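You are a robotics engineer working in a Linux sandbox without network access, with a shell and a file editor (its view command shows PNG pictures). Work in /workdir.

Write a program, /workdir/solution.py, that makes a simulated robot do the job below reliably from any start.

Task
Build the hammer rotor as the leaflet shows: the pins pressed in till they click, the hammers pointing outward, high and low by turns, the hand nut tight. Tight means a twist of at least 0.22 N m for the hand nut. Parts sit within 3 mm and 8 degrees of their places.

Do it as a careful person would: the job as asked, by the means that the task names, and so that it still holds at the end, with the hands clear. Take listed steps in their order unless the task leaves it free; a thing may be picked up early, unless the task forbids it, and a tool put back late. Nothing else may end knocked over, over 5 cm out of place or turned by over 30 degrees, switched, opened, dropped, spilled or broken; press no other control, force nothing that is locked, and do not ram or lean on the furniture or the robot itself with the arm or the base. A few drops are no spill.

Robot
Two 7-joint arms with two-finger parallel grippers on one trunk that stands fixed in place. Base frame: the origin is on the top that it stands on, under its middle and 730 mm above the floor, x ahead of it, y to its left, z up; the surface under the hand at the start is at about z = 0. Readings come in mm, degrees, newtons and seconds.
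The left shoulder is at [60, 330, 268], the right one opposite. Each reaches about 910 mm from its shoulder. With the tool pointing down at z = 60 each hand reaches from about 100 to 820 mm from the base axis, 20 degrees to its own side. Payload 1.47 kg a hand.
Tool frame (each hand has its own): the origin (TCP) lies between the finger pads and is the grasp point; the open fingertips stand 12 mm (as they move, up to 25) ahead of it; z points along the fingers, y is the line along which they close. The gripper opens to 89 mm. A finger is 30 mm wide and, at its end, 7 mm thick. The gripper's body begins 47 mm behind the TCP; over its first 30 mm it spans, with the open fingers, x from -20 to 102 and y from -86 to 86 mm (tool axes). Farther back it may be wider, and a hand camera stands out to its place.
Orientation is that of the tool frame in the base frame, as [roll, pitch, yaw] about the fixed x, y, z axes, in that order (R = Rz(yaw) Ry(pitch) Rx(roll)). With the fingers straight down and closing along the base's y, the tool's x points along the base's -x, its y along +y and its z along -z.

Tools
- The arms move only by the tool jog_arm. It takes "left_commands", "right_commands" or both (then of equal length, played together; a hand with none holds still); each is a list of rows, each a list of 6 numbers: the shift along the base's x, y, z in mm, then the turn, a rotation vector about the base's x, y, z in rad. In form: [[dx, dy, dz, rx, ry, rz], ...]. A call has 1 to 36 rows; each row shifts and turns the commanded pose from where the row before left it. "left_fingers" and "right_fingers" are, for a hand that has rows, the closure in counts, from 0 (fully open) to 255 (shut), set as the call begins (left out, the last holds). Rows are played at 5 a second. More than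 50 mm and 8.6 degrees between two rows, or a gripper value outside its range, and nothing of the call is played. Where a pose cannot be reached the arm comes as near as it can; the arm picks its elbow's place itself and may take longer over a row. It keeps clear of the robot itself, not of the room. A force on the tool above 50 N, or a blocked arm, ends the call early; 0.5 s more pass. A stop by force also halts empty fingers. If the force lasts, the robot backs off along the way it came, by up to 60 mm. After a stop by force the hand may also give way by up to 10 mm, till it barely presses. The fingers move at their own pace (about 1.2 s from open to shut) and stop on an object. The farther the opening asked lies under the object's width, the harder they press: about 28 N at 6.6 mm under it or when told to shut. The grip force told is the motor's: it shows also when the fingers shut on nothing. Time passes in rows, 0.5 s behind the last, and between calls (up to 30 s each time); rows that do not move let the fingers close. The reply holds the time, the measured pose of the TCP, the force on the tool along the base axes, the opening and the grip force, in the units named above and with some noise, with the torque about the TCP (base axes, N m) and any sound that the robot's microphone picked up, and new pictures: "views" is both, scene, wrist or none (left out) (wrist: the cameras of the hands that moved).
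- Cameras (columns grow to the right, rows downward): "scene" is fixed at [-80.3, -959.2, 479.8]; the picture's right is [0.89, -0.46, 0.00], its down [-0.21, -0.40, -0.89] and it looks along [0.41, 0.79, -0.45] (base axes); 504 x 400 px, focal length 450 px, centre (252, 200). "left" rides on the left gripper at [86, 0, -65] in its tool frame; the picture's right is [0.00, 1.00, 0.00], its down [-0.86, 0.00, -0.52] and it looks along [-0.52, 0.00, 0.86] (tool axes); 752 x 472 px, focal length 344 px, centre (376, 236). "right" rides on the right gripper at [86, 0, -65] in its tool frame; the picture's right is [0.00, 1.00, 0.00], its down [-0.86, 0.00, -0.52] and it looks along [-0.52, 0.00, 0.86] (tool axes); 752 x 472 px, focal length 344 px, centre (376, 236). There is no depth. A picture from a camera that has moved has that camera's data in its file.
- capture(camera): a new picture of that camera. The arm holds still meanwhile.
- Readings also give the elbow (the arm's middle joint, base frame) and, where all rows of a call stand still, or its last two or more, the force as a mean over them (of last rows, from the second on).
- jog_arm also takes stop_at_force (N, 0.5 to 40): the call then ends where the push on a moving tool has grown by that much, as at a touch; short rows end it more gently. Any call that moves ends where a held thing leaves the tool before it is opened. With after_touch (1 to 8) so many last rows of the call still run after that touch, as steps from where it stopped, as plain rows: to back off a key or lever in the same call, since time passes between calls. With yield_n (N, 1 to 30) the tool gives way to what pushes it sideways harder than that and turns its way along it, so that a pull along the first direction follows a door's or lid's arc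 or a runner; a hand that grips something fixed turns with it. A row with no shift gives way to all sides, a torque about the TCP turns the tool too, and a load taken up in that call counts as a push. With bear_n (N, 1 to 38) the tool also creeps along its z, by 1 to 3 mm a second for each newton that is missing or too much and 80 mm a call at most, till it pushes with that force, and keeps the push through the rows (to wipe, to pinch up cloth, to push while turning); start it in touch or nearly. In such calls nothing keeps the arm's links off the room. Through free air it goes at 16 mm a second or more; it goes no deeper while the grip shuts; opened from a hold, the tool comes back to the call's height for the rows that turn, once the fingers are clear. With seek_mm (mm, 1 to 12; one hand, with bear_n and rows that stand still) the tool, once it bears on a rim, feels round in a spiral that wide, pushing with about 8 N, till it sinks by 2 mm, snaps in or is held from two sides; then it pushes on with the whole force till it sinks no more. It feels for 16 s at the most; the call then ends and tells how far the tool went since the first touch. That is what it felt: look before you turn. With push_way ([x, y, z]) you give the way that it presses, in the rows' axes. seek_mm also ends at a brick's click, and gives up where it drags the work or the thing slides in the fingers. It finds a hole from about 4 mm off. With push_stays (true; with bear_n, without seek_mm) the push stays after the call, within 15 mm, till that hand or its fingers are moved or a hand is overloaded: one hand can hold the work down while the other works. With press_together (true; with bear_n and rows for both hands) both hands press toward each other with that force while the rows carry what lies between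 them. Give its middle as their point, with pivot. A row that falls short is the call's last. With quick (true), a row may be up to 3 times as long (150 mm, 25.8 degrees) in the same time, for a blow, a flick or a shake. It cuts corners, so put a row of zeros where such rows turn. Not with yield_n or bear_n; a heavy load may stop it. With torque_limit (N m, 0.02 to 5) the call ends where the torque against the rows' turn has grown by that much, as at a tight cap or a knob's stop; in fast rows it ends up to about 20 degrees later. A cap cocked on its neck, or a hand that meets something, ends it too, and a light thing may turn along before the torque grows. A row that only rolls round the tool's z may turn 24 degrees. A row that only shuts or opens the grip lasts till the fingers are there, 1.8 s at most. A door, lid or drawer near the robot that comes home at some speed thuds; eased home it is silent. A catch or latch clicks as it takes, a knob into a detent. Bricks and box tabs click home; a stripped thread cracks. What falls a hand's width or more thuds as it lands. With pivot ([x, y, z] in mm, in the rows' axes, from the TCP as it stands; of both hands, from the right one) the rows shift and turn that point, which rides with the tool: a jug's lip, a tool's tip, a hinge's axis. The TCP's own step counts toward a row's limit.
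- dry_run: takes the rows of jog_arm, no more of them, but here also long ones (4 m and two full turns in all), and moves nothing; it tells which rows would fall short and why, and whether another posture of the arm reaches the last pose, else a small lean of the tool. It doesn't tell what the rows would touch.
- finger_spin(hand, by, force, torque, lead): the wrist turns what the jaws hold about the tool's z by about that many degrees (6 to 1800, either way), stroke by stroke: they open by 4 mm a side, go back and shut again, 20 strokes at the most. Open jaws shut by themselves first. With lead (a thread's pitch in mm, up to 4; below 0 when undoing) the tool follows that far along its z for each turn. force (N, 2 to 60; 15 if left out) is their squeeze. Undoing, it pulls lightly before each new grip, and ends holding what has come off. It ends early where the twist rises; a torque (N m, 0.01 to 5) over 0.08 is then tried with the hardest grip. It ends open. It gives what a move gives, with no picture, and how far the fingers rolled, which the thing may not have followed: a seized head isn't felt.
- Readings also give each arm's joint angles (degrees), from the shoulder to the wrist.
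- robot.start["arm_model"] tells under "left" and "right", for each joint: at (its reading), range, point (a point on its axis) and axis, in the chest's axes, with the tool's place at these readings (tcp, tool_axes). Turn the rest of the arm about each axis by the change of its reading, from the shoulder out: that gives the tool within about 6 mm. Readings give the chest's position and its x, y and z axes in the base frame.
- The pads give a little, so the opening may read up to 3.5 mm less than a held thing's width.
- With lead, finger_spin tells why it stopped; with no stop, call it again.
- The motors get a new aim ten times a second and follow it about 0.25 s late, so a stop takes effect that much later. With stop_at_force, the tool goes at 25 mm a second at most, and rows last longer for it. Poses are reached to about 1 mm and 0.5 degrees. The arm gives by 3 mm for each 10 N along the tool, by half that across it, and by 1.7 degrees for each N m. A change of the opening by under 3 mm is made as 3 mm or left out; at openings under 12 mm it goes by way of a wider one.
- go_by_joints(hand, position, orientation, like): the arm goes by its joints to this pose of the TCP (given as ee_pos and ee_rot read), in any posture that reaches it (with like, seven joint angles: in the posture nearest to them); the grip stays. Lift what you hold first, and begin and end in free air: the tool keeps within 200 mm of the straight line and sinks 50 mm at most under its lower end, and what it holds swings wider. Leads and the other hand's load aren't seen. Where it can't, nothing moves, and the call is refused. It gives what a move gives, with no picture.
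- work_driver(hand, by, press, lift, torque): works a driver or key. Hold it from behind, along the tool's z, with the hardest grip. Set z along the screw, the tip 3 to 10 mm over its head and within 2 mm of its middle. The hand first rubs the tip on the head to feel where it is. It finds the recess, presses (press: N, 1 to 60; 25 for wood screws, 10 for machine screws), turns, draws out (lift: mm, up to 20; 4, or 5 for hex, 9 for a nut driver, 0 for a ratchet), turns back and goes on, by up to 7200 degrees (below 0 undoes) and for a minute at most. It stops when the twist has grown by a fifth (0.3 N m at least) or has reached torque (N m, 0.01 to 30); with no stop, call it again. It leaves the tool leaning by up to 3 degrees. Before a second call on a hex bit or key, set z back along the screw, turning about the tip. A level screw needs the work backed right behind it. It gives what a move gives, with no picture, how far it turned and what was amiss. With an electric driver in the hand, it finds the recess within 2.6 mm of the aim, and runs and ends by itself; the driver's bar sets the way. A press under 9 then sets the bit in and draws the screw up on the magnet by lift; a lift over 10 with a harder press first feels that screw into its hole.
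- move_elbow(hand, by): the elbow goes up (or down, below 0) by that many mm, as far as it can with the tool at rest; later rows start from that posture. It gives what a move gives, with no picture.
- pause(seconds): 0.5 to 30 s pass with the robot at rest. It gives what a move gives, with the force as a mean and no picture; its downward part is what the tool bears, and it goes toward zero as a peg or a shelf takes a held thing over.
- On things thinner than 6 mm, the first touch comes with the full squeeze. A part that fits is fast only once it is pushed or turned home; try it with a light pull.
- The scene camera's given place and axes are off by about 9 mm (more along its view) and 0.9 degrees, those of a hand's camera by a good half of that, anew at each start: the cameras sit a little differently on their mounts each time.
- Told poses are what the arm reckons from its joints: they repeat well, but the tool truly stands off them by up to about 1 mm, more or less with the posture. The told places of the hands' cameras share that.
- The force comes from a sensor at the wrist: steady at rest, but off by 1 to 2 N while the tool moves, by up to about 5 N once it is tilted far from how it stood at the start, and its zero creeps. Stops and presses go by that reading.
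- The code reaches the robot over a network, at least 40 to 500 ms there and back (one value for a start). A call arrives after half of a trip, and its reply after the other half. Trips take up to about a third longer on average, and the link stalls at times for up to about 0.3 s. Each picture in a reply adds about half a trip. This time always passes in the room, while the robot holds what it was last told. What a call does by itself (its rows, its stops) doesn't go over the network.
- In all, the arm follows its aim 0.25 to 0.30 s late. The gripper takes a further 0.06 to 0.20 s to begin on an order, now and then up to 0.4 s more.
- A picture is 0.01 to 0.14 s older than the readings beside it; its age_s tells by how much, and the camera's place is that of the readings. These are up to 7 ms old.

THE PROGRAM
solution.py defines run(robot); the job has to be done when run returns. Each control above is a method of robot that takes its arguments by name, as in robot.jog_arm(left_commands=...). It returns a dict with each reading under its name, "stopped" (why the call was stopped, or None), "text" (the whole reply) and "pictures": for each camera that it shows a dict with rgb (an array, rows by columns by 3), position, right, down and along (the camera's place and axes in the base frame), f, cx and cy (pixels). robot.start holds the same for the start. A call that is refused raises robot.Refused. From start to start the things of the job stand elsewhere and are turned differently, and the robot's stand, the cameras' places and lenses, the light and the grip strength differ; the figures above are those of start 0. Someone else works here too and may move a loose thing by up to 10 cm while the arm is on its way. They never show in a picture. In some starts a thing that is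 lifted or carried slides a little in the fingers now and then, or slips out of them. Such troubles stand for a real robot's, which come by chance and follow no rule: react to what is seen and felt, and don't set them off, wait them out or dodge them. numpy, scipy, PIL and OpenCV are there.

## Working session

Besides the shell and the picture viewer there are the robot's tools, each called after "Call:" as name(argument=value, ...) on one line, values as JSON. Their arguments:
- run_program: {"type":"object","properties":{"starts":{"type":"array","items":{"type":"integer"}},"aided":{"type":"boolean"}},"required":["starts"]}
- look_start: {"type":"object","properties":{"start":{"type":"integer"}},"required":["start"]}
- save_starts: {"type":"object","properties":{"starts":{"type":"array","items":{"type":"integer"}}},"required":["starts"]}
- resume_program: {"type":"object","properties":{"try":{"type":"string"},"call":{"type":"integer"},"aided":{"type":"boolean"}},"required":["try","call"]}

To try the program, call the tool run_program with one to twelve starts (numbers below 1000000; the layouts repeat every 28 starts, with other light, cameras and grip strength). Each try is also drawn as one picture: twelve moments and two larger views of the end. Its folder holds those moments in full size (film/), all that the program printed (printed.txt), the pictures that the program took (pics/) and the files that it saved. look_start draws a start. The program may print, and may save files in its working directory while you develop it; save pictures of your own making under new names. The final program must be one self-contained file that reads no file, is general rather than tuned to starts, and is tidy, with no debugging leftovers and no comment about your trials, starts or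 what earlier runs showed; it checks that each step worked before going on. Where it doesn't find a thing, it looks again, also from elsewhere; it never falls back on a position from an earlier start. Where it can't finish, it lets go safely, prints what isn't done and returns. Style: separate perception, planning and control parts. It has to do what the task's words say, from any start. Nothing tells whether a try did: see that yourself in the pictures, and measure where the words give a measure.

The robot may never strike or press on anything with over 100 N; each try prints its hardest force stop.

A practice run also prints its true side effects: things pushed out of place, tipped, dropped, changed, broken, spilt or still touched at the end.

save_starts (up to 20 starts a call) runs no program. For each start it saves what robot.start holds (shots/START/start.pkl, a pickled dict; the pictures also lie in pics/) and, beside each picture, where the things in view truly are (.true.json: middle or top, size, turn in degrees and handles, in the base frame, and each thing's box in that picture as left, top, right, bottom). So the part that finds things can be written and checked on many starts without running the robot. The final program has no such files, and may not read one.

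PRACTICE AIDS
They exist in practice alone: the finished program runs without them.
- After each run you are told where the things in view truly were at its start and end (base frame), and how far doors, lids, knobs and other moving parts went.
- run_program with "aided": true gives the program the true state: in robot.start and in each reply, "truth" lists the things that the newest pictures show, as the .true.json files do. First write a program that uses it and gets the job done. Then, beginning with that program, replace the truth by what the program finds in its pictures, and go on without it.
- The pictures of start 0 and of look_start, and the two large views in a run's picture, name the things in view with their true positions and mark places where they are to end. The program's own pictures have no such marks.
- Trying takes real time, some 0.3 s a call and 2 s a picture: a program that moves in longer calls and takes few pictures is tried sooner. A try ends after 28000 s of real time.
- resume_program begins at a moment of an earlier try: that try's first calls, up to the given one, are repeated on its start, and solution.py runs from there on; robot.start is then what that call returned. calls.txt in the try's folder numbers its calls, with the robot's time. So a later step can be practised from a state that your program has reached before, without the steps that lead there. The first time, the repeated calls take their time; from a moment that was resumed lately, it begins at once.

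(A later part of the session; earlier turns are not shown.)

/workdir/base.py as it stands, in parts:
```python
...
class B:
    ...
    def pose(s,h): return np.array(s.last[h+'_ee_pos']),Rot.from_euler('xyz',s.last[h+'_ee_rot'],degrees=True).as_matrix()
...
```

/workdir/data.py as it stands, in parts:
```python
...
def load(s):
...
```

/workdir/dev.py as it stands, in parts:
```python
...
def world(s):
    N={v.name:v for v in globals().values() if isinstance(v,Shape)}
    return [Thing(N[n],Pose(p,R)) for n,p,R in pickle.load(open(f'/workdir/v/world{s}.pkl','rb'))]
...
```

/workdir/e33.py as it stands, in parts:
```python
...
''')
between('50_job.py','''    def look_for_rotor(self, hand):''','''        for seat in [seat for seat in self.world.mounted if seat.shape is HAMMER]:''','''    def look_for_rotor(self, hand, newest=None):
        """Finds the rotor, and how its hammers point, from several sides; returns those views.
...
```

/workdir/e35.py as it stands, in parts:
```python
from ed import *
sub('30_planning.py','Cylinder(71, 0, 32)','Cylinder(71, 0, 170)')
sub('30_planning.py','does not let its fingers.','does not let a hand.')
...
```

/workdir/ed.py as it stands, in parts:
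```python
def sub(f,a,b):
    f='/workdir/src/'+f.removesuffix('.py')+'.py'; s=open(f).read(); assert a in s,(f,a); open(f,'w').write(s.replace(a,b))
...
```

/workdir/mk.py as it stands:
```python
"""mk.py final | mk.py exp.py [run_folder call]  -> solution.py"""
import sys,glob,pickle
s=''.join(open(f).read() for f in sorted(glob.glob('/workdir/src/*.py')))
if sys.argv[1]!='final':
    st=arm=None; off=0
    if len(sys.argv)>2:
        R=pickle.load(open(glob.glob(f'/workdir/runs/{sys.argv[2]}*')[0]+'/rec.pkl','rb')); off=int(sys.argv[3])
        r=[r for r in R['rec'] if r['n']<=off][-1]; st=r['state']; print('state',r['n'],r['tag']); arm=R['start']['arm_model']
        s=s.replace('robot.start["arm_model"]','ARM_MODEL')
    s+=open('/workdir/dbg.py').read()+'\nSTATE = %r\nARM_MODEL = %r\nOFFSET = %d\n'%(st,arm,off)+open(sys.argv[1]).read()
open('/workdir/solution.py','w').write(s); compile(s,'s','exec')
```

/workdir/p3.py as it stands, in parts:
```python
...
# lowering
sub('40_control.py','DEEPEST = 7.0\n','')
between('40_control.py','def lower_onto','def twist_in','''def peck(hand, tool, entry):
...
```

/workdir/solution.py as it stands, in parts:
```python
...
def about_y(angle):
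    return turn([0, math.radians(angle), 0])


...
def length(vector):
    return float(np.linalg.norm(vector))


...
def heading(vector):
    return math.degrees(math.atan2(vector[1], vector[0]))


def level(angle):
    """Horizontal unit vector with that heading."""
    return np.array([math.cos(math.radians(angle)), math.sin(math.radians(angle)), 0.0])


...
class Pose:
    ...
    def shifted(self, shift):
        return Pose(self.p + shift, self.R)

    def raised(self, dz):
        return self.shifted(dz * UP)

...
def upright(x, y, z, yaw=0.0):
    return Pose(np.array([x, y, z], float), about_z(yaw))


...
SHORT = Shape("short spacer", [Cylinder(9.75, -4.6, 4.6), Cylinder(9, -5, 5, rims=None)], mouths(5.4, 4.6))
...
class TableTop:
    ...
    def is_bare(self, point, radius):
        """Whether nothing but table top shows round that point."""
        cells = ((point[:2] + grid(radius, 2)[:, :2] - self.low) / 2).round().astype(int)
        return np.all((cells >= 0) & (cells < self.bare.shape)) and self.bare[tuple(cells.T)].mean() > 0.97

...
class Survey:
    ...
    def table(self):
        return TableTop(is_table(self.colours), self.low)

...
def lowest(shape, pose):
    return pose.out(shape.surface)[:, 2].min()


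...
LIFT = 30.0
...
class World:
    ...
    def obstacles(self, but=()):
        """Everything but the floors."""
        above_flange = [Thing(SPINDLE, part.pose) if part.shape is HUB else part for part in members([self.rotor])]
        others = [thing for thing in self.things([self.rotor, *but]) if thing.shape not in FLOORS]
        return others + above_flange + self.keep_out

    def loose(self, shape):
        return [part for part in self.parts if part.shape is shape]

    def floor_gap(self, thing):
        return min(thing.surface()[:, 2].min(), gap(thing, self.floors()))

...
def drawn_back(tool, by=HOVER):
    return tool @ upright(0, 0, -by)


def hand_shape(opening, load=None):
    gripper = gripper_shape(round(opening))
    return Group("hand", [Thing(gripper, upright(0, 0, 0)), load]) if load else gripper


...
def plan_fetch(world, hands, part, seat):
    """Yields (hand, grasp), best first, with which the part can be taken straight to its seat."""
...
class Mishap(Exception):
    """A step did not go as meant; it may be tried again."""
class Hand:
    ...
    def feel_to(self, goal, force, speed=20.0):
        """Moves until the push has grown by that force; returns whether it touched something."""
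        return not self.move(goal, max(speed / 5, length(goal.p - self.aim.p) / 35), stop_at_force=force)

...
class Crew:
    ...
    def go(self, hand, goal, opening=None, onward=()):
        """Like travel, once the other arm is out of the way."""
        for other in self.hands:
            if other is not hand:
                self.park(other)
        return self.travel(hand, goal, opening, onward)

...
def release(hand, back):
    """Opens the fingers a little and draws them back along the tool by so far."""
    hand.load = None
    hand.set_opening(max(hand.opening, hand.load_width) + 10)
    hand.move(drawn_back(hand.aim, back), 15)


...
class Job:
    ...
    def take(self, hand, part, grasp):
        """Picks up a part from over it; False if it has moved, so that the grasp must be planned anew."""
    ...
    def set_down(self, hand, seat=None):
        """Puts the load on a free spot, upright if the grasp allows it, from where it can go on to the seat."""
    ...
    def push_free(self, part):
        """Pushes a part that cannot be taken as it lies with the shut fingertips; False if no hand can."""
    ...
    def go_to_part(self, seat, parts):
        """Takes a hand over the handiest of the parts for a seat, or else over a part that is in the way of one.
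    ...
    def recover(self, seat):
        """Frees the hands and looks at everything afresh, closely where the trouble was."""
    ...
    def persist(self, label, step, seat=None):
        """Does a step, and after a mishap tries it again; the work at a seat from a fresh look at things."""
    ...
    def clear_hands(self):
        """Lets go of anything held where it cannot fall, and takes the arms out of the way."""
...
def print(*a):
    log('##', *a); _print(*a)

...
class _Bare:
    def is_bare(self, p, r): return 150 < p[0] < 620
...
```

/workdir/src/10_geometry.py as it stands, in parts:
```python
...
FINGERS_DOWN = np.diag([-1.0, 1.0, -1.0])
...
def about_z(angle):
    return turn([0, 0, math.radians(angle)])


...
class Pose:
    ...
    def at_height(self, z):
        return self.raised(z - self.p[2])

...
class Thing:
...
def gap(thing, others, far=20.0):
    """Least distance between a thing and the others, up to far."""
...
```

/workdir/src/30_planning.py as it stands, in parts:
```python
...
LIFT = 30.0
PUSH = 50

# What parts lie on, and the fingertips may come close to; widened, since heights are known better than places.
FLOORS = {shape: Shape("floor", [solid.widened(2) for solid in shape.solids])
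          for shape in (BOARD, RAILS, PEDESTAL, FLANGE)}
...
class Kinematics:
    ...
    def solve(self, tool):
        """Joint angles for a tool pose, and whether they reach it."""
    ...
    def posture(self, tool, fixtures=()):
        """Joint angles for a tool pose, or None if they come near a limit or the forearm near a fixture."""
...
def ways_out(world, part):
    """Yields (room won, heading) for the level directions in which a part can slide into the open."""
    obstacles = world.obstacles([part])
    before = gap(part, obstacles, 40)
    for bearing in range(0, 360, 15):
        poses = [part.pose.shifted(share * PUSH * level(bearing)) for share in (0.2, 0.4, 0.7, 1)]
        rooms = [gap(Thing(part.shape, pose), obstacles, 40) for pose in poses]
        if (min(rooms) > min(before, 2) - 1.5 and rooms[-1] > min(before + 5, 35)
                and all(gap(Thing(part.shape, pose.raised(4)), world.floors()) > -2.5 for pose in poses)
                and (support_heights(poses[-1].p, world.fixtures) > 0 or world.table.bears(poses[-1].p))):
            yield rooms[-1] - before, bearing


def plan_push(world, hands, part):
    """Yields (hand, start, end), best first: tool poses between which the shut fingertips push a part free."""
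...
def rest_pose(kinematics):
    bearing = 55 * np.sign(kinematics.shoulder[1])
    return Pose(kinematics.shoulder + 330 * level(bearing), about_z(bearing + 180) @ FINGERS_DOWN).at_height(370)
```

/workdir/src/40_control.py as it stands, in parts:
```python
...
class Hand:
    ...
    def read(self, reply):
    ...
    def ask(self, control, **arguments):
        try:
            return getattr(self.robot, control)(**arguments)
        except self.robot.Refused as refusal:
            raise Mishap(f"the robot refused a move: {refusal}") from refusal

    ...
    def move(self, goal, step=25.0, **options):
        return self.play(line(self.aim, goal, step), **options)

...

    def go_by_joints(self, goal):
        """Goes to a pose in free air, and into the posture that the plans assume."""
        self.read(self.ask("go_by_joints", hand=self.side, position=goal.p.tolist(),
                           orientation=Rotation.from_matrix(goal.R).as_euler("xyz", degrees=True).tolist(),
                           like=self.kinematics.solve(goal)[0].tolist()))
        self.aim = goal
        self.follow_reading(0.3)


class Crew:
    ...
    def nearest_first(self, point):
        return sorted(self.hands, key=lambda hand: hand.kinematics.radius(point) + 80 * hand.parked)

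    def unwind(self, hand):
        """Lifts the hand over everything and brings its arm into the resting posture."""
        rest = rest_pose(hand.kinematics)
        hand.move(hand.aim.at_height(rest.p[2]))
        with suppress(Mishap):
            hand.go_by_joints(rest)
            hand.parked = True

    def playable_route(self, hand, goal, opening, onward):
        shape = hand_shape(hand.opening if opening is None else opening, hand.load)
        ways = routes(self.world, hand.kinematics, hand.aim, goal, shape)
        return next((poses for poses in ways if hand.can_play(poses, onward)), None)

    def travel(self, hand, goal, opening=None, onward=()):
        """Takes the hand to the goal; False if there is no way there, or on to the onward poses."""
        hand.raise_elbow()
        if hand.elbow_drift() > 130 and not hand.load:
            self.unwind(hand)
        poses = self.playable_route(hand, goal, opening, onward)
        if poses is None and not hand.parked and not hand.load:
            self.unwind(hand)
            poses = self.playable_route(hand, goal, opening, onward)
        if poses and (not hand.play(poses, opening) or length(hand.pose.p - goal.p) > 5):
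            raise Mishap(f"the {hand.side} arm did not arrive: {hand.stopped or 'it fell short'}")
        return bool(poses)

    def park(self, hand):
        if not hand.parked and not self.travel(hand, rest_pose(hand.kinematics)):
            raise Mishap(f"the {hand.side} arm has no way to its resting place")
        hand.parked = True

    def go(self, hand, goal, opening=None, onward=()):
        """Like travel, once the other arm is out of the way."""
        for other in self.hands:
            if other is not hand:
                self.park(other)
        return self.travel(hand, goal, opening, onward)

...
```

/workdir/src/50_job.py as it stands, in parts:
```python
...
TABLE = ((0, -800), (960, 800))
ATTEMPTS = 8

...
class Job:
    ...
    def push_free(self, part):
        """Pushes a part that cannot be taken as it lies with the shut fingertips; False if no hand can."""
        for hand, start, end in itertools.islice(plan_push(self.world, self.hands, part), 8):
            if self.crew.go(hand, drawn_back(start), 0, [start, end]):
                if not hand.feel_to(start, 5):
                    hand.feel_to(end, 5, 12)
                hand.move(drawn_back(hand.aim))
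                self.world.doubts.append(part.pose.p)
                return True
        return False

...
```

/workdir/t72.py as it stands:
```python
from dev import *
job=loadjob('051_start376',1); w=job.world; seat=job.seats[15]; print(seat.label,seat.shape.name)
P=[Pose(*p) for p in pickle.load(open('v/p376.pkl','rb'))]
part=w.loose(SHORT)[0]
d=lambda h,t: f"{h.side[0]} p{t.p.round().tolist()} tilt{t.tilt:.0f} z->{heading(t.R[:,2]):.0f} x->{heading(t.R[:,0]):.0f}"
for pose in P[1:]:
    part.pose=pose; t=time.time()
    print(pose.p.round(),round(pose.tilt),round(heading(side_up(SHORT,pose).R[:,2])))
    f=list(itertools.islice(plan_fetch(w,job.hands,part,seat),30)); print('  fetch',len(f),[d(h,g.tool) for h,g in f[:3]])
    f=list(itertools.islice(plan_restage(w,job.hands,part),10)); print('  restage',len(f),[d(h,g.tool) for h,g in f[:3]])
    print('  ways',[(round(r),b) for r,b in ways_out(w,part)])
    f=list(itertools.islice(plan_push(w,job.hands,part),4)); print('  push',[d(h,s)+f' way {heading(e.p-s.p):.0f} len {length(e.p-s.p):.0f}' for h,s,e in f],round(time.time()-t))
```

```bash
cd /workdir && PYTHONPATH=. python3 - <<'E'
from ed import *
sub('40_control.py','''    def go_by_joints(self, goal):
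        """Goes to a pose in free air, and into the posture that the plans assume."""
        self.read(self.ask("go_by_joints", hand=self.side, position=goal.p.tolist(),
                           orientation=Rotation.from_matrix(goal.R).as_euler("xyz", degrees=True).tolist(),
                           like=self.kinematics.solve(goal)[0].tolist()))
''','''    def rests(self, aside):
        """Whether the arm is parked with its shoulder turned about so far aside."""
        return self.parked and abs(self.angles[0] - rest_posture(self.kinematics, aside)[0]) < 15

    def go_by_joints(self, goal, like):
        """Goes to a pose in free air, and into the posture nearest to those joint angles."""
        self.read(self.ask("go_by_joints", hand=self.side, position=goal.p.tolist(), like=like.tolist(),
                           orientation=Rotation.from_matrix(goal.R).as_euler("xyz", degrees=True).tolist()))
''')
sub('40_control.py','''    def unwind(self, hand):
        """Lifts the hand over everything and brings its arm into the resting posture."""
        rest = rest_pose(hand.kinematics)
        hand.move(hand.aim.at_height(rest.p[2]))
        with suppress(Mishap):
            hand.go_by_joints(rest)
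''','''    def other(self, hand):
        return next(other for other in self.hands if other is not hand)

    def unwind(self, hand, aside=0):
        """Lifts the hand over everything and brings its arm into a resting posture."""
        rest = rest_pose(hand.kinematics)
        if not hand.parked:
            hand.move(hand.aim.at_height(rest.p[2]))
        with suppress(Mishap):
            hand.go_by_joints(rest, rest_posture(hand.kinematics, aside))
''')
sub('40_control.py','''        """Takes the hand to the goal; False if there is no way there, or on to the onward poses."""
''','''        """Takes the hand to the goal; False if there is no way there, or on to the onward poses.

        Where the way is barred, the arm tries from a fresh posture, and then with the other arm giving way.
        """
''')
sub('40_control.py','''        if poses is None and not hand.parked and not hand.load:
            self.unwind(hand)
            poses = self.playable_route(hand, goal, opening, onward)
''','''        for arm, aside in ((hand, 0), (self.other(hand), GIVE_WAY)):
            if poses is None and (arm is hand or arm.parked) and not (arm.load or arm.rests(aside)):
                self.unwind(arm, aside)
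                poses = self.playable_route(hand, goal, opening, onward)
''')
sub('40_control.py','''        for other in self.hands:
            if other is not hand:
                self.park(other)
''','''        self.park(self.other(hand))
''')
sub('30_planning.py','''about_z(bearing + 180) @ FINGERS_DOWN).at_height(370)
''','''about_z(bearing + 180) @ FINGERS_DOWN).at_height(370)


def rest_posture(kinematics, aside):
    """Rough joint angles at the resting pose: as the plans assume them, but for a turn of the shoulder."""
    return kinematics.solve(rest_pose(kinematics))[0] + aside * np.array([1, 0, -1, 0, 0, 0, 0])
''')
sub('30_planning.py','''PUSH = 50
''','''PUSH = 50
# The turn of a resting arm's shoulder that lets the other hand work close to that arm's foot.
GIVE_WAY = 70
''')
sub('30_planning.py','''        if (min(rooms) > min(before, 2) - 1.5 and rooms[-1] > min(before + 5, 35)
''','''        if (min(rooms) > min(before, 2) - 1.5 and rooms[-1] > min(before + 5, 35)
                and gap(Thing(part.shape, poses[-1]), world.body, 100) >= gap(part, world.body, 100) - 1
''')
sub('50_job.py','''        for hand, start, end in itertools.islice(plan_push(self.world, self.hands, part), 8):
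''','''        for hand, start, end in itertools.islice(plan_push(self.world, self.crew.nearest_first(part.pose.p), part), 8):
''')
sub('50_job.py','ATTEMPTS = 8','ATTEMPTS = 12')
E
grep -n "^def gap" -A14 src/10_geometry.py; python3 t72.py 2>&1 | grep -v -E "fetch|restage" | cut -c1-260 | head -9; grep -n "go_by_joints\|unwind" dbg.py; cat full.py; cat lg
```

```text
291:def gap(thing, others, far=20.0):
292-    """Least distance between a thing and the others, up to far."""
293-    points, least = thing.surface(), far
294-    middle = (points.min(0) + points.max(0)) / 2
295-    radius = np.linalg.norm(points - middle, axis=1).max()
296-    for other in others:
297-        reach = other.shape.extent + far
298-        if length(other.pose.p - middle) > reach + radius or thing.distance(other.pose.p) > reach:
299-            continue
300-        near = points[np.linalg.norm(points - other.pose.p, axis=1) < reach]
301-        least = min(least, thing.distance(other.surface()).min(), other.distance(near).min(initial=far))
302-    return least
303-
304-
upper spacer 3 short spacer
[209. 359.  10.] 41 -180
  ways [(0, 45), (0, 60), (0, 75), (0, 90), (0, 105)]
  push ['r p[202.0, 337.0, 38.0] tilt25 z->135 x->-45 way 45 len 55', 'l p[202.0, 337.0, 38.0] tilt25 z->135 x->-45 way 45 len 55', 'r p[202.0, 337.0, 38.0] tilt25 z->135 x->135 way 45 len 55', 'l p[195.0, 345.0, 35.0] tilt25 z->-135 x->-45 way 45 len 55'] 6
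[144. 310.   5.] 0 25
  ways [(34, 0), (34, 15), (34, 30), (34, 45), (25, 60), (15, 75), (12, 255), (23, 270), (32, 285), (34, 300), (34, 315), (34, 330), (34, 345)]
  push ['r p[148.0, 283.0, 31.0] tilt35 z->150 x->-30 way 60 len 55', 'l p[148.0, 283.0, 31.0] tilt35 z->150 x->-30 way 60 len 55', 'l p[156.0, 344.0, 27.0] tilt45 z->-165 x->105 way -75 len 55', 'l p[156.0, 344.0, 27.0] tilt45 z->-165 x->-75 way -75 len 55'] 
[148. 332.   5.] 0 171
  ways [(32, 0), (32, 15), (32, 30), (32, 45), (32, 60), (25, 75), (15, 90), (12, 270), (23, 285), (32, 300), (32, 315), (32, 330), (32, 345)]
def main(job):
    try:
        job.build(); print('built')
    except Mishap as m:
        print(m, job.undone())
    job.clear_hands()
#!/bin/bash
# lg [run-prefix] : compact log of a run (default newest)
d=$(ls -d /workdir/runs/${1}* | tail -1)
sed -E "s/ cpu[0-9]+//; s/'(left|right)_commands': /\1 /; s/'(left|right)_fingers': /f/; s/jog_arm //; s/ q \[[^]]*\]//; s/'//g; s/, / /g" $d/log.txt
```

```bash
cd /workdir && cat > p13.py <<'E'
def main(job):
    w, crew = job.world, job.crew; R, L = job.hands; foot = np.array([60., 330, 0])
    rng = np.random.default_rng(int(abs(R.pose.p.sum() + L.pose.p.sum()) * 10))
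    job.persist("first look", job.lookout.get_bearings)
    seat = next(s for s in job.seats if s.shape is SHORT)
    def nearest():
        return min(w.loose(SHORT), key=lambda p: length(p.pose.p - foot))
    def step(seat):
        for _ in range(4):
            part = nearest()
            say = f'  r {length((part.pose.p - foot)[:2]):.0f} b {heading(part.pose.p - foot):.0f} tilt {part.pose.tilt:.0f}'
            if plan := job.go_to_part(seat, [part]):
                hand, took, grasp, suits = plan
                print(say, 'grasp', hand.side, round(grasp.tool.tilt), took is part)
                if job.take(hand, took, grasp):
                    job.set_down(hand, seat)
                    if took is part: return
            else:
                ok = job.push_free(part)
                raise Mishap(f'{say} pushed {ok} by {[h.side for h in job.hands if not h.parked]}')
        raise Mishap('loop')
    def plant():
        for b in rng.permutation(np.arange(-80, 81, 10)):
            spot = foot + 142 * level(b)
            if not all(w.table.is_bare(foot + r * level(b), 11) for r in (105, 120, 142)) or w.floor_gap(Thing(SHORT, upright(*spot[:2], 8))) < 2: continue
            if not R.load:
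                for part in w.loose(SHORT):
                    g = next((g for h, g in plan_fetch(w, [R], part, seat) if part.pose.tilt < 5 and crew.go(R, g.hover, g.opening, g.in_and_out)), None)
                    if g and job.take(R, part, g): break
            for yaw in (b, b + 180, b + 90, b - 90):
                tool = upright(*spot[:2], 5, yaw + 0); tool = Pose(tool.p, about_z(yaw) @ FINGERS_DOWN); tool = tool.shifted(-tool.R @ R.load.pose.p)
                if w.floor_gap(Thing(hand_shape(32), tool)) > 0 and gap(Thing(hand_shape(32), tool), w.obstacles()) > 3 and crew.go(R, tool.raised(LIFT), onward=[tool]):
                    R.feel_to(tool.raised(-4), 4, 12); release(R, 40)
                    goal = rng.uniform(77, 90)
                    for spin, lean in ((90, 35), (270, 35), (90, 30), (270, 30)):
                        Rm = about_z(b) @ about_y(lean) @ about_z(spin) @ FINGERS_DOWN
                        a = Pose(foot + 163 * level(b) - 24.6 * Rm[:, 2], Rm); a = a.raised(3 - lowest(hand_shape(0), a))
                        if w.floor_gap(Thing(hand_shape(0), a)) < 1: continue
                        e = a.shifted((goal + 14 - 163) * level(b))
                        if crew.go(L, drawn_back(a), 0, [a]):
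                            L.feel_to(a, 5); L.feel_to(e, 6, 12); L.move(drawn_back(L.aim))
                            print('planted b', b, 'goal', round(goal)); return
                    print('placed only', b); return
    try:
        for h in job.hands: crew.unwind(h)
        job.persist('A', step, seat)
        for k in range(2):
            with suppress(Mishap):
                plant()
            job.recover(seat)
            job.persist(f'B{k}', step, seat)
        print('all done')
    except Mishap as m:
        print(m)
    job.clear_hands()
E
python3 mk.py p13.py
```

```text
(no output)
```

Call:
run_program(starts=[376,367,382,360,364,369], aided=true)

```text
start 376: the program ran to its end; ended at 1266 s after 671 calls; force stops 0; side effects: none; picture: runs/055_start376/film.png
truly, at the start (base frame, mm): rotor hub middle [409.0, -74.0, 53.0], turned -96.0 degrees; short spacer middle [219.0, 318.0, 13.0], turned 36.0 degrees; long spacer middle [411.0, 207.0, 23.0], turned 80.0 degrees; long spacer middle [512.0, 301.0, 23.0], turned -1.0 degrees; short spacer middle [277.0, 156.0, 13.0], turned 131.0 degrees; short spacer middle [288.0, 297.0, 13.0], turned 67.0 degrees; long spacer middle [482.0, 401.0, 10.0], turned 179.0 degrees; long spacer middle [513.0, 167.0, 23.0], turned 38.0 degrees; short spacer middle [209.0, 360.0, 10.0], turned 117.0 degrees; rotor disc middle [393.0, -236.0, 20.0], turned -101.0 degrees; rotor washer middle [363.0, -420.0, 17.0], turned -78.0 degrees; hammer pin middle [450.0, 334.0, 43.0], turned -90.0 degrees; hammer pin middle [450.0, 278.0, 43.0], turned -90.0 degrees; hammer pin middle [450.0, 222.0, 43.0], turned -90.0 degrees; hammer pin middle [450.0, 166.0, 43.0], turned -90.0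 degrees; hand nut middle [429.0, -452.0, 16.0], turned 10.0 degrees
truly, at the end (base frame, mm): rotor hub middle [409.0, -74.0, 53.0], turned -96.0 degrees; short spacer middle [320.0, 211.0, 13.0], turned -116.0 degrees; mill hammer middle [224.0, -292.0, 19.0], turned 12.0 degrees; long spacer middle [411.0, 207.0, 23.0], turned 80.0 degrees; long spacer middle [512.0, 301.0, 23.0], turned -1.0 degrees; mill hammer middle [236.0, -347.0, 19.0], turned 9.0 degrees; short spacer middle [199.0, -31.0, 5.0], turned 150.0 degrees; short spacer middle [288.0, 297.0, 13.0], turned 67.0 degrees; mill hammer middle [247.0, -402.0, 19.0], turned 10.0 degrees; long spacer middle [482.0, 401.0, 10.0], turned 179.0 degrees; long spacer middle [513.0, 167.0, 23.0], turned 38.0 degrees; mill hammer middle [258.0, -457.0, 19.0], turned 14.0 degrees; short spacer middle [192.0, 453.0, 5.0], turned 82.0 degrees; rotor disc middle [393.0, -236.0, 20.0], turned -101.0 degrees; rotor washer middle [363.0, -420.0, 17.0], turned -78.0 degrees; hammer pin middle [450.0, 334.0, 43.0], turned -90.0 degrees
  r 152 b 11 tilt 41 grasp left 35 True
A: the fingers closed to 0 mm instead of 20 mm
  r 159 b -4 tilt 0 grasp right 0 True
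planted b -40 goal 86
B0:   r 86 b -40 tilt 0 pushed True by ['right']
  r 106 b -67 tilt 0 grasp right 25 True
planted b -40 goal 87
B1:   r 89 b -40 tilt 0 pushed True by ['left']
B1:   r 94 b -27 tilt 0 pushed True by ['right']
  r 115 b -2 tilt 0 grasp left 25 True
all done

start 367: the program ran to its end; ended at 750 s after 408 calls; force stops 0; side effects: none; picture: runs/055_start367/film.png
truly, at the start (base frame, mm): rotor hub middle [359.0, -87.0, 53.0], turned 42.0 degrees; short spacer middle [284.0, 201.0, 13.0], turned 23.0 degrees; mill hammer middle [223.0, -273.0, 19.0], turned 4.0 degrees; long spacer middle [532.0, 168.0, 10.0], turned -96.0 degrees; long spacer middle [416.0, 168.0, 23.0], turned -41.0 degrees; mill hammer middle [227.0, -329.0, 19.0], turned 1.0 degrees; short spacer middle [237.0, 194.0, 13.0], turned -171.0 degrees; short spacer middle [209.0, 324.0, 10.0], turned 59.0 degrees; mill hammer middle [231.0, -385.0, 19.0], turned 3.0 degrees; long spacer middle [514.0, 343.0, 23.0], turned -16.0 degrees; long spacer middle [533.0, 273.0, 10.0], turned -98.0 degrees; mill hammer middle [235.0, -441.0, 19.0], turned 6.0 degrees; short spacer middle [250.0, 136.0, 13.0], turned -123.0 degrees; rotor disc middle [345.0, -314.0, 20.0], turned -169.0 degrees; rotor washer middle [344.0, -418.0, 17.0], turned -86.0 degrees; hammer pin middle [450.0, 334.0, 43.0], turned -90.0 degrees
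truly, at the end (base frame, mm): rotor hub middle [359.0, -87.0, 53.0], turned 42.0 degrees; short spacer middle [200.0, 50.0, 5.0], turned -52.0 degrees; mill hammer middle [223.0, -273.0, 19.0], turned 4.0 degrees; long spacer middle [532.0, 168.0, 10.0], turned -96.0 degrees; long spacer middle [416.0, 168.0, 23.0], turned -40.0 degrees; mill hammer middle [227.0, -329.0, 19.0], turned 1.0 degrees; short spacer middle [237.0, 194.0, 13.0], turned -171.0 degrees; short spacer middle [300.0, 69.0, 5.0], turned -13.0 degrees; mill hammer middle [231.0, -385.0, 19.0], turned 3.0 degrees; long spacer middle [514.0, 343.0, 23.0], turned -16.0 degrees; long spacer middle [533.0, 273.0, 10.0], turned -98.0 degrees; mill hammer middle [235.0, -441.0, 19.0], turned 6.0 degrees; short spacer middle [250.0, 136.0, 13.0], turned -123.0 degrees; rotor disc middle [345.0, -314.0, 20.0], turned -169.0 degrees; rotor washer middle [344.0, -418.0, 17.0], turned -86.0 degrees; hammer pin middle [450.0, 334.0, 43.0], turned -90.0 degrees
  r 150 b -2 tilt 39 grasp left 30 True
placed only -30
  r 142 b -30 tilt 0 grasp right 0 True
planted b -40 goal 88
B1:   r 88 b -40 tilt 0 pushed True by ['left']
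  r 106 b -63 tilt 0 grasp right 20 True
all done

start 382: the program ran to its end; ended at 856 s after 484 calls; force stops 0; side effects: none; picture: runs/055_start382/film.png
truly, at the start (base frame, mm): rotor hub middle [448.0, -25.0, 53.0], turned 123.0 degrees; short spacer middle [307.0, 125.0, 10.0], turned -178.0 degrees; mill hammer middle [252.0, -270.0, 19.0], turned 1.0 degrees; long spacer middle [494.0, 105.0, 10.0], turned -180.0 degrees; long spacer middle [345.0, 205.0, 23.0], turned -24.0 degrees; mill hammer middle [254.0, -326.0, 19.0], turned -1.0 degrees; short spacer middle [287.0, 434.0, 5.0], turned 95.0 degrees; short spacer middle [209.0, 319.0, 10.0], turned 23.0 degrees; mill hammer middle [255.0, -381.0, 19.0], turned 0.0 degrees; long spacer middle [426.0, 111.0, 10.0], turned 2.0 degrees; long spacer middle [494.0, 320.0, 23.0], turned -61.0 degrees; mill hammer middle [257.0, -437.0, 19.0], turned 3.0 degrees; short spacer middle [225.0, 161.0, 13.0], turned -54.0 degrees; rotor disc middle [440.0, -250.0, 20.0], turned -108.0 degrees; rotor washer middle [366.0, -421.0, 17.0], turned -89.0 degrees; hammer pin middle [450.0, 334.0, 43.0], turned -90.0 degrees
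truly, at the end (base frame, mm): rotor hub middle [448.0, -25.0, 53.0], turned 123.0 degrees; short spacer middle [307.0, 125.0, 10.0], turned -178.0 degrees; mill hammer middle [252.0, -270.0, 19.0], turned 1.0 degrees; long spacer middle [494.0, 105.0, 10.0], turned -180.0 degrees; long spacer middle [345.0, 205.0, 23.0], turned -24.0 degrees; mill hammer middle [254.0, -326.0, 19.0], turned -1.0 degrees; short spacer middle [287.0, 434.0, 5.0], turned 95.0 degrees; short spacer middle [240.0, 48.0, 5.0], turned -84.0 degrees; mill hammer middle [255.0, -381.0, 19.0], turned 0.0 degrees; long spacer middle [426.0, 111.0, 10.0], turned 2.0 degrees; long spacer middle [494.0, 320.0, 23.0], turned -61.0 degrees; mill hammer middle [257.0, -437.0, 19.0], turned 3.0 degrees; short spacer middle [260.0, -50.0, 5.0], turned -174.0 degrees; rotor disc middle [440.0, -250.0, 20.0], turned -108.0 degrees; rotor washer middle [366.0, -421.0, 17.0], turned -89.0 degrees; hammer pin middle [450.0, 334.0, 43.0], turned -90.0 degrees
  r 149 b -4 tilt 42 grasp right 5 True
A: the fingers closed to 0 mm instead of 20 mm
  r 120 b 25 tilt 0 grasp left 25 True
placed only -30
  r 142 b -30 tilt 0 grasp right 0 True
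planted b -40 goal 90
B1:   r 91 b -40 tilt 0 pushed True by ['right']
  r 112 b -17 tilt 0 grasp right 20 True
all done

start 360: the program ran to its end; ended at 988 s after 490 calls; force stops 0; side effects: none; picture: runs/055_start360/film.png
truly, at the start (base frame, mm): rotor hub middle [355.0, -109.0, 53.0], turned -63.0 degrees; short spacer middle [164.0, 237.0, 5.0], turned 46.0 degrees; mill hammer middle [255.0, -376.0, 19.0], turned 0.0 degrees; long spacer middle [434.0, -1.0, 10.0], turned -177.0 degrees; long spacer middle [542.0, 264.0, 10.0], turned -82.0 degrees; mill hammer middle [255.0, -432.0, 19.0], turned -3.0 degrees; short spacer middle [174.0, 28.0, 5.0], turned -123.0 degrees; short spacer middle [284.0, 172.0, 13.0], turned -7.0 degrees; mill hammer middle [256.0, -488.0, 19.0], turned -1.0 degrees; long spacer middle [322.0, 192.0, 23.0], turned 80.0 degrees; long spacer middle [532.0, 43.0, 10.0], turned 84.0 degrees; mill hammer middle [256.0, -544.0, 19.0], turned 2.0 degrees; short spacer middle [278.0, 87.0, 13.0], turned -173.0 degrees; rotor disc middle [400.0, -414.0, 20.0], turned -90.0 degrees; rotor washer middle [366.0, -530.0, 17.0], turned -90.0 degrees; hammer pin middle [450.0, 234.0, 43.0], turned -90.0 degrees
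truly, at the end (base frame, mm): rotor hub middle [355.0, -109.0, 53.0], turned -63.0 degrees; short spacer middle [339.0, 351.0, 5.0], turned -57.0 degrees; mill hammer middle [255.0, -376.0, 19.0], turned 0.0 degrees; long spacer middle [434.0, -1.0, 10.0], turned -177.0 degrees; long spacer middle [542.0, 264.0, 10.0], turned -82.0 degrees; mill hammer middle [255.0, -432.0, 19.0], turned -3.0 degrees; short spacer middle [174.0, 28.0, 5.0], turned -123.0 degrees; short spacer middle [260.0, 170.0, 13.0], turned -91.0 degrees; mill hammer middle [256.0, -488.0, 19.0], turned -1.0 degrees; long spacer middle [322.0, 192.0, 23.0], turned 79.0 degrees; long spacer middle [532.0, 43.0, 10.0], turned 84.0 degrees; mill hammer middle [256.0, -544.0, 19.0], turned 2.0 degrees; short spacer middle [278.0, 87.0, 13.0], turned -173.0 degrees; rotor disc middle [400.0, -414.0, 20.0], turned -90.0 degrees; rotor washer middle [366.0, -530.0, 17.0], turned -90.0 degrees; hammer pin middle [450.0, 234.0, 43.0], turned -90.0 degrees
  r 139 b -42 tilt 0 grasp right 0 True
placed only -30
  r 142 b -30 tilt 0 grasp right 0 True
planted b 0 goal 80
B1:   r 84 b -0 tilt 0 pushed True by ['left']
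  r 106 b -27 tilt 0 grasp right 30 True
B1: the fingers closed to 0 mm instead of 20 mm
  r 106 b -27 tilt 0 grasp left 30 True
all done

start 364: the program ran to its end; ended at 1414 s after 672 calls; force stops 0; side effects: none; picture: runs/055_start364/film.png
truly, at the start (base frame, mm): rotor hub middle [386.0, -169.0, 53.0], turned -69.0 degrees; short spacer middle [290.0, 71.0, 13.0], turned -104.0 degrees; mill hammer middle [291.0, -388.0, 19.0], turned -3.0 degrees; long spacer middle [491.0, 158.0, 23.0], turned -106.0 degrees; long spacer middle [326.0, 252.0, 23.0], turned -116.0 degrees; mill hammer middle [289.0, -444.0, 19.0], turned -6.0 degrees; short spacer middle [248.0, 52.0, 13.0], turned -14.0 degrees; mill hammer middle [286.0, -500.0, 19.0], turned -5.0 degrees; long spacer middle [512.0, 58.0, 23.0], turned 108.0 degrees; long spacer middle [410.0, 260.0, 23.0], turned -112.0 degrees; mill hammer middle [283.0, -556.0, 19.0], turned -1.0 degrees; short spacer middle [227.0, 206.0, 13.0], turned 123.0 degrees; rotor disc middle [441.0, -402.0, 20.0], turned -110.0 degrees; rotor washer middle [393.0, -548.0, 17.0], turned -93.0 degrees; hammer pin middle [456.0, 238.0, 43.0], turned -92.0 degrees; hammer pin middle [454.0, 182.0, 43.0], turned -92.0 degrees
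truly, at the end (base frame, mm): rotor hub middle [386.0, -169.0, 53.0], turned -69.0 degrees; short spacer middle [240.0, -51.0, 5.0], turned -98.0 degrees; mill hammer middle [291.0, -388.0, 19.0], turned -3.0 degrees; long spacer middle [491.0, 158.0, 23.0], turned -106.0 degrees; long spacer middle [326.0, 252.0, 23.0], turned -116.0 degrees; mill hammer middle [289.0, -444.0, 19.0], turned -6.0 degrees; short spacer middle [110.0, 45.0, 5.0], turned 103.0 degrees; short spacer middle [340.0, 350.0, 5.0], turned -39.0 degrees; mill hammer middle [286.0, -500.0, 19.0], turned -5.0 degrees; long spacer middle [512.0, 58.0, 23.0], turned 108.0 degrees; long spacer middle [410.0, 260.0, 23.0], turned -112.0 degrees; mill hammer middle [283.0, -556.0, 19.0], turned -1.0 degrees; short spacer middle [340.0, 150.0, 13.0], turned 108.0 degrees; rotor disc middle [441.0, -402.0, 20.0], turned -110.0 degrees; rotor washer middle [393.0, -548.0, 17.0], turned -93.0 degrees; hammer pin middle [456.0, 238.0, 43.0], turned -92.0 degrees
  r 208 b -37 tilt 0 grasp right 0 True
planted b -40 goal 82
B0:   r 84 b -41 tilt 0 pushed True by ['left']
  r 110 b -16 tilt 0 grasp right 20 True
planted b 10 goal 83
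B1:   r 84 b 11 tilt 0 pushed True by ['left']
B1:   r 92 b 28 tilt 0 pushed True by ['left']
  r 107 b 4 tilt 0 grasp right 30 True
B1: the fingers closed to 0 mm instead of 20 mm
  r 108 b 4 tilt 0 grasp left 30 True
all done

start 369: the program ran to its end; ended at 1258 s after 1189 calls; force stops 0; side effects: none; picture: runs/055_start369/film.png
truly, at the start (base frame, mm): rotor hub middle [336.0, -295.0, 53.0], turned -178.0 degrees; short spacer middle [269.0, 179.0, 9.0], turned 23.0 degrees; mill hammer middle [225.0, -495.0, 19.0], turned 10.0 degrees; long spacer middle [504.0, -11.0, 23.0], turned -73.0 degrees; long spacer middle [416.0, 154.0, 23.0], turned -137.0 degrees; mill hammer middle [235.0, -550.0, 19.0], turned 7.0 degrees; short spacer middle [210.0, 87.0, 10.0], turned 113.0 degrees; short spacer middle [178.0, -64.0, 5.0], turned -57.0 degrees; mill hammer middle [245.0, -605.0, 19.0], turned 8.0 degrees; long spacer middle [504.0, 73.0, 23.0], turned -134.0 degrees; long spacer middle [339.0, -95.0, 10.0], turned -5.0 degrees; mill hammer middle [254.0, -661.0, 19.0], turned 12.0 degrees; short spacer middle [225.0, 154.0, 13.0], turned 64.0 degrees; rotor disc middle [344.0, -452.0, 20.0], turned -109.0 degrees; rotor washer middle [360.0, -628.0, 17.0], turned -80.0 degrees; hammer pin middle [450.0, 134.0, 43.0], turned -90.0 degrees
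truly, at the end (base frame, mm): rotor hub middle [336.0, -295.0, 53.0], turned -178.0 degrees; short spacer middle [269.0, 179.0, 9.0], turned 23.0 degrees; mill hammer middle [225.0, -495.0, 19.0], turned 10.0 degrees; long spacer middle [504.0, -11.0, 23.0], turned -73.0 degrees; long spacer middle [416.0, 154.0, 23.0], turned -137.0 degrees; mill hammer middle [235.0, -550.0, 19.0], turned 7.0 degrees; short spacer middle [210.0, 87.0, 10.0], turned 113.0 degrees; short spacer middle [166.0, 302.0, 5.0], turned -117.0 degrees; mill hammer middle [245.0, -605.0, 19.0], turned 8.0 degrees; long spacer middle [504.0, 73.0, 23.0], turned -134.0 degrees; long spacer middle [339.0, -95.0, 10.0], turned -5.0 degrees; mill hammer middle [254.0, -661.0, 19.0], turned 12.0 degrees; short spacer middle [299.0, 30.0, 13.0], turned 51.0 degrees; rotor disc middle [344.0, -452.0, 20.0], turned -109.0 degrees; rotor washer middle [360.0, -628.0, 17.0], turned -80.0 degrees; hammer pin middle [450.0, 134.0, 43.0], turned -90.0 degrees
  r 241 b -47 tilt 0 grasp right 0 True
planted b 10 goal 82
B0:   r 84 b 12 tilt 0 pushed True by ['left']
  r 111 b -14 tilt 0 grasp right 20 True
B0: there is no room to set the short spacer down
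B0: there is no room to set the short spacer down
B0: there is no room to set the short spacer down
B0: there is no room to set the short spacer down
B0: there is no room to set the short spacer down
B0: there is no room to set the short spacer down
B0: there is no room to set the short spacer down
B0: there is no room to set the short spacer down
B0: there is no room to set the short spacer down
B0: there is no room to set the short spacer down
B0: there is no room to set the short spacer down
Gave up at: B0
```

```bash
cd /workdir; ls; diff -r src src_bak13
```

```text
base.py
data.py
dbg.py
dev.py
drops.py
e.py
e1.py
e2.py
e20.py
e22.py
e3.py
e30.py
e31.py
e32.py
e33.py
e34.py
e35.py
e4.py
e5.py
ed.py
elb.py
endviews.py
entry.py
fin.py
full.py
full2.py
full3.py
keep
keep.sh
kin.py
lg
lint.py
look.py
lows.py
mk.py
mkrec.py
mont.py
p1.py
p10.py
p11.py
p12.py
p13.py
p2.py
p3.py
p4.py
p5.py
p6.py
p7.py
p8.py
p9.py
pic.py
pics
pinlift.py
pins.py
runs
shots
solution.py
solution_033.txt
solution_037.txt
solution_042.txt
solution_049.txt
solution_050.txt
src
src_bak1
src_bak10
src_bak11
src_bak12
src_bak13
src_bak2
src_bak3
src_bak4
src_bak5
src_bak6
src_bak7
src_bak8
src_bak9
start0
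t1.py
t10.py
t11.py
t12.py
t13.py
t14.py
t15.py
t16.py
t17.py
t18.py
t19.py
t2.py
t20.py
t21.py
t22.py
t23.py
t24.py
t25.py
t3.py
t30.py
t31.py
t32.py
t33.py
t34.py
t35.py
t36.py
t37.py
t38.py
t39.py
t4.py
t40.py
t41.py
t42.py
t43.py
t44.py
t45.py
t46.py
t47.py
t48.py
t49.py
t5.py
t50.py
t51.py
t52.py
t53.py
t54.py
t55.py
t56.py
t57.py
t58.py
t59.py
t6.py
t60.py
t61.py
t62.py
t63.py
t64.py
t65.py
t66.py
t67.py
t68.py
t69.py
t7.py
t70.py
t71.py
t72.py
t73.py
t74.py
t75.py
t8.py
t9.py
tab.py
v
diff -r src/30_planning.py src_bak13/30_planning.py
11,12d10
< # The turn of a resting arm's shoulder that lets the other hand work close to that arm's foot.
< GIVE_WAY = 70
560d557
<                 and gap(Thing(part.shape, poses[-1]), world.body, 100) >= gap(part, world.body, 100) - 1
674,678d670
< 
< 
< def rest_posture(kinematics, aside):
<     """Rough joint angles at the resting pose: as the plans assume them, but for a turn of the shoulder."""
<     return kinematics.solve(rest_pose(kinematics))[0] + aside * np.array([1, 0, -1, 0, 0, 0, 0])
diff -r src/40_control.py src_bak13/40_control.py
121,128c121,125
<     def rests(self, aside):
<         """Whether the arm is parked with its shoulder turned about so far aside."""
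<         return self.parked and abs(self.angles[0] - rest_posture(self.kinematics, aside)[0]) < 15
< 
<     def go_by_joints(self, goal, like):
<         """Goes to a pose in free air, and into the posture nearest to those joint angles."""
<         self.read(self.ask("go_by_joints", hand=self.side, position=goal.p.tolist(), like=like.tolist(),
<                            orientation=Rotation.from_matrix(goal.R).as_euler("xyz", degrees=True).tolist()))
---
>     def go_by_joints(self, goal):
>         """Goes to a pose in free air, and into the posture that the plans assume."""
>         self.read(self.ask("go_by_joints", hand=self.side, position=goal.p.tolist(),
>                            orientation=Rotation.from_matrix(goal.R).as_euler("xyz", degrees=True).tolist(),
>                            like=self.kinematics.solve(goal)[0].tolist()))
143,147c140,141
<     def other(self, hand):
<         return next(other for other in self.hands if other is not hand)
< 
<     def unwind(self, hand, aside=0):
<         """Lifts the hand over everything and brings its arm into a resting posture."""
---
>     def unwind(self, hand):
>         """Lifts the hand over everything and brings its arm into the resting posture."""
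149,150c143
<         if not hand.parked:
<             hand.move(hand.aim.at_height(rest.p[2]))
---
>         hand.move(hand.aim.at_height(rest.p[2]))
152c145
<             hand.go_by_joints(rest, rest_posture(hand.kinematics, aside))
---
>             hand.go_by_joints(rest)
161,164c154
<         """Takes the hand to the goal; False if there is no way there, or on to the onward poses.
< 
<         Where the way is barred, the arm tries from a fresh posture, and then with the other arm giving way.
<         """
---
>         """Takes the hand to the goal; False if there is no way there, or on to the onward poses."""
169,172c159,161
<         for arm, aside in ((hand, 0), (self.other(hand), GIVE_WAY)):
<             if poses is None and (arm is hand or arm.parked) and not (arm.load or arm.rests(aside)):
<                 self.unwind(arm, aside)
<                 poses = self.playable_route(hand, goal, opening, onward)
---
>         if poses is None and not hand.parked and not hand.load:
>             self.unwind(hand)
>             poses = self.playable_route(hand, goal, opening, onward)
184c173,175
<         self.park(self.other(hand))
---
>         for other in self.hands:
>             if other is not hand:
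>                 self.park(other)
diff -r src/50_job.py src_bak13/50_job.py
6c6
< ATTEMPTS = 12
---
> ATTEMPTS = 8
162c162
<         for hand, start, end in itertools.islice(plan_push(self.world, self.crew.nearest_first(part.pose.p), part), 8):
---
>         for hand, start, end in itertools.islice(plan_push(self.world, self.hands, part), 8):
```

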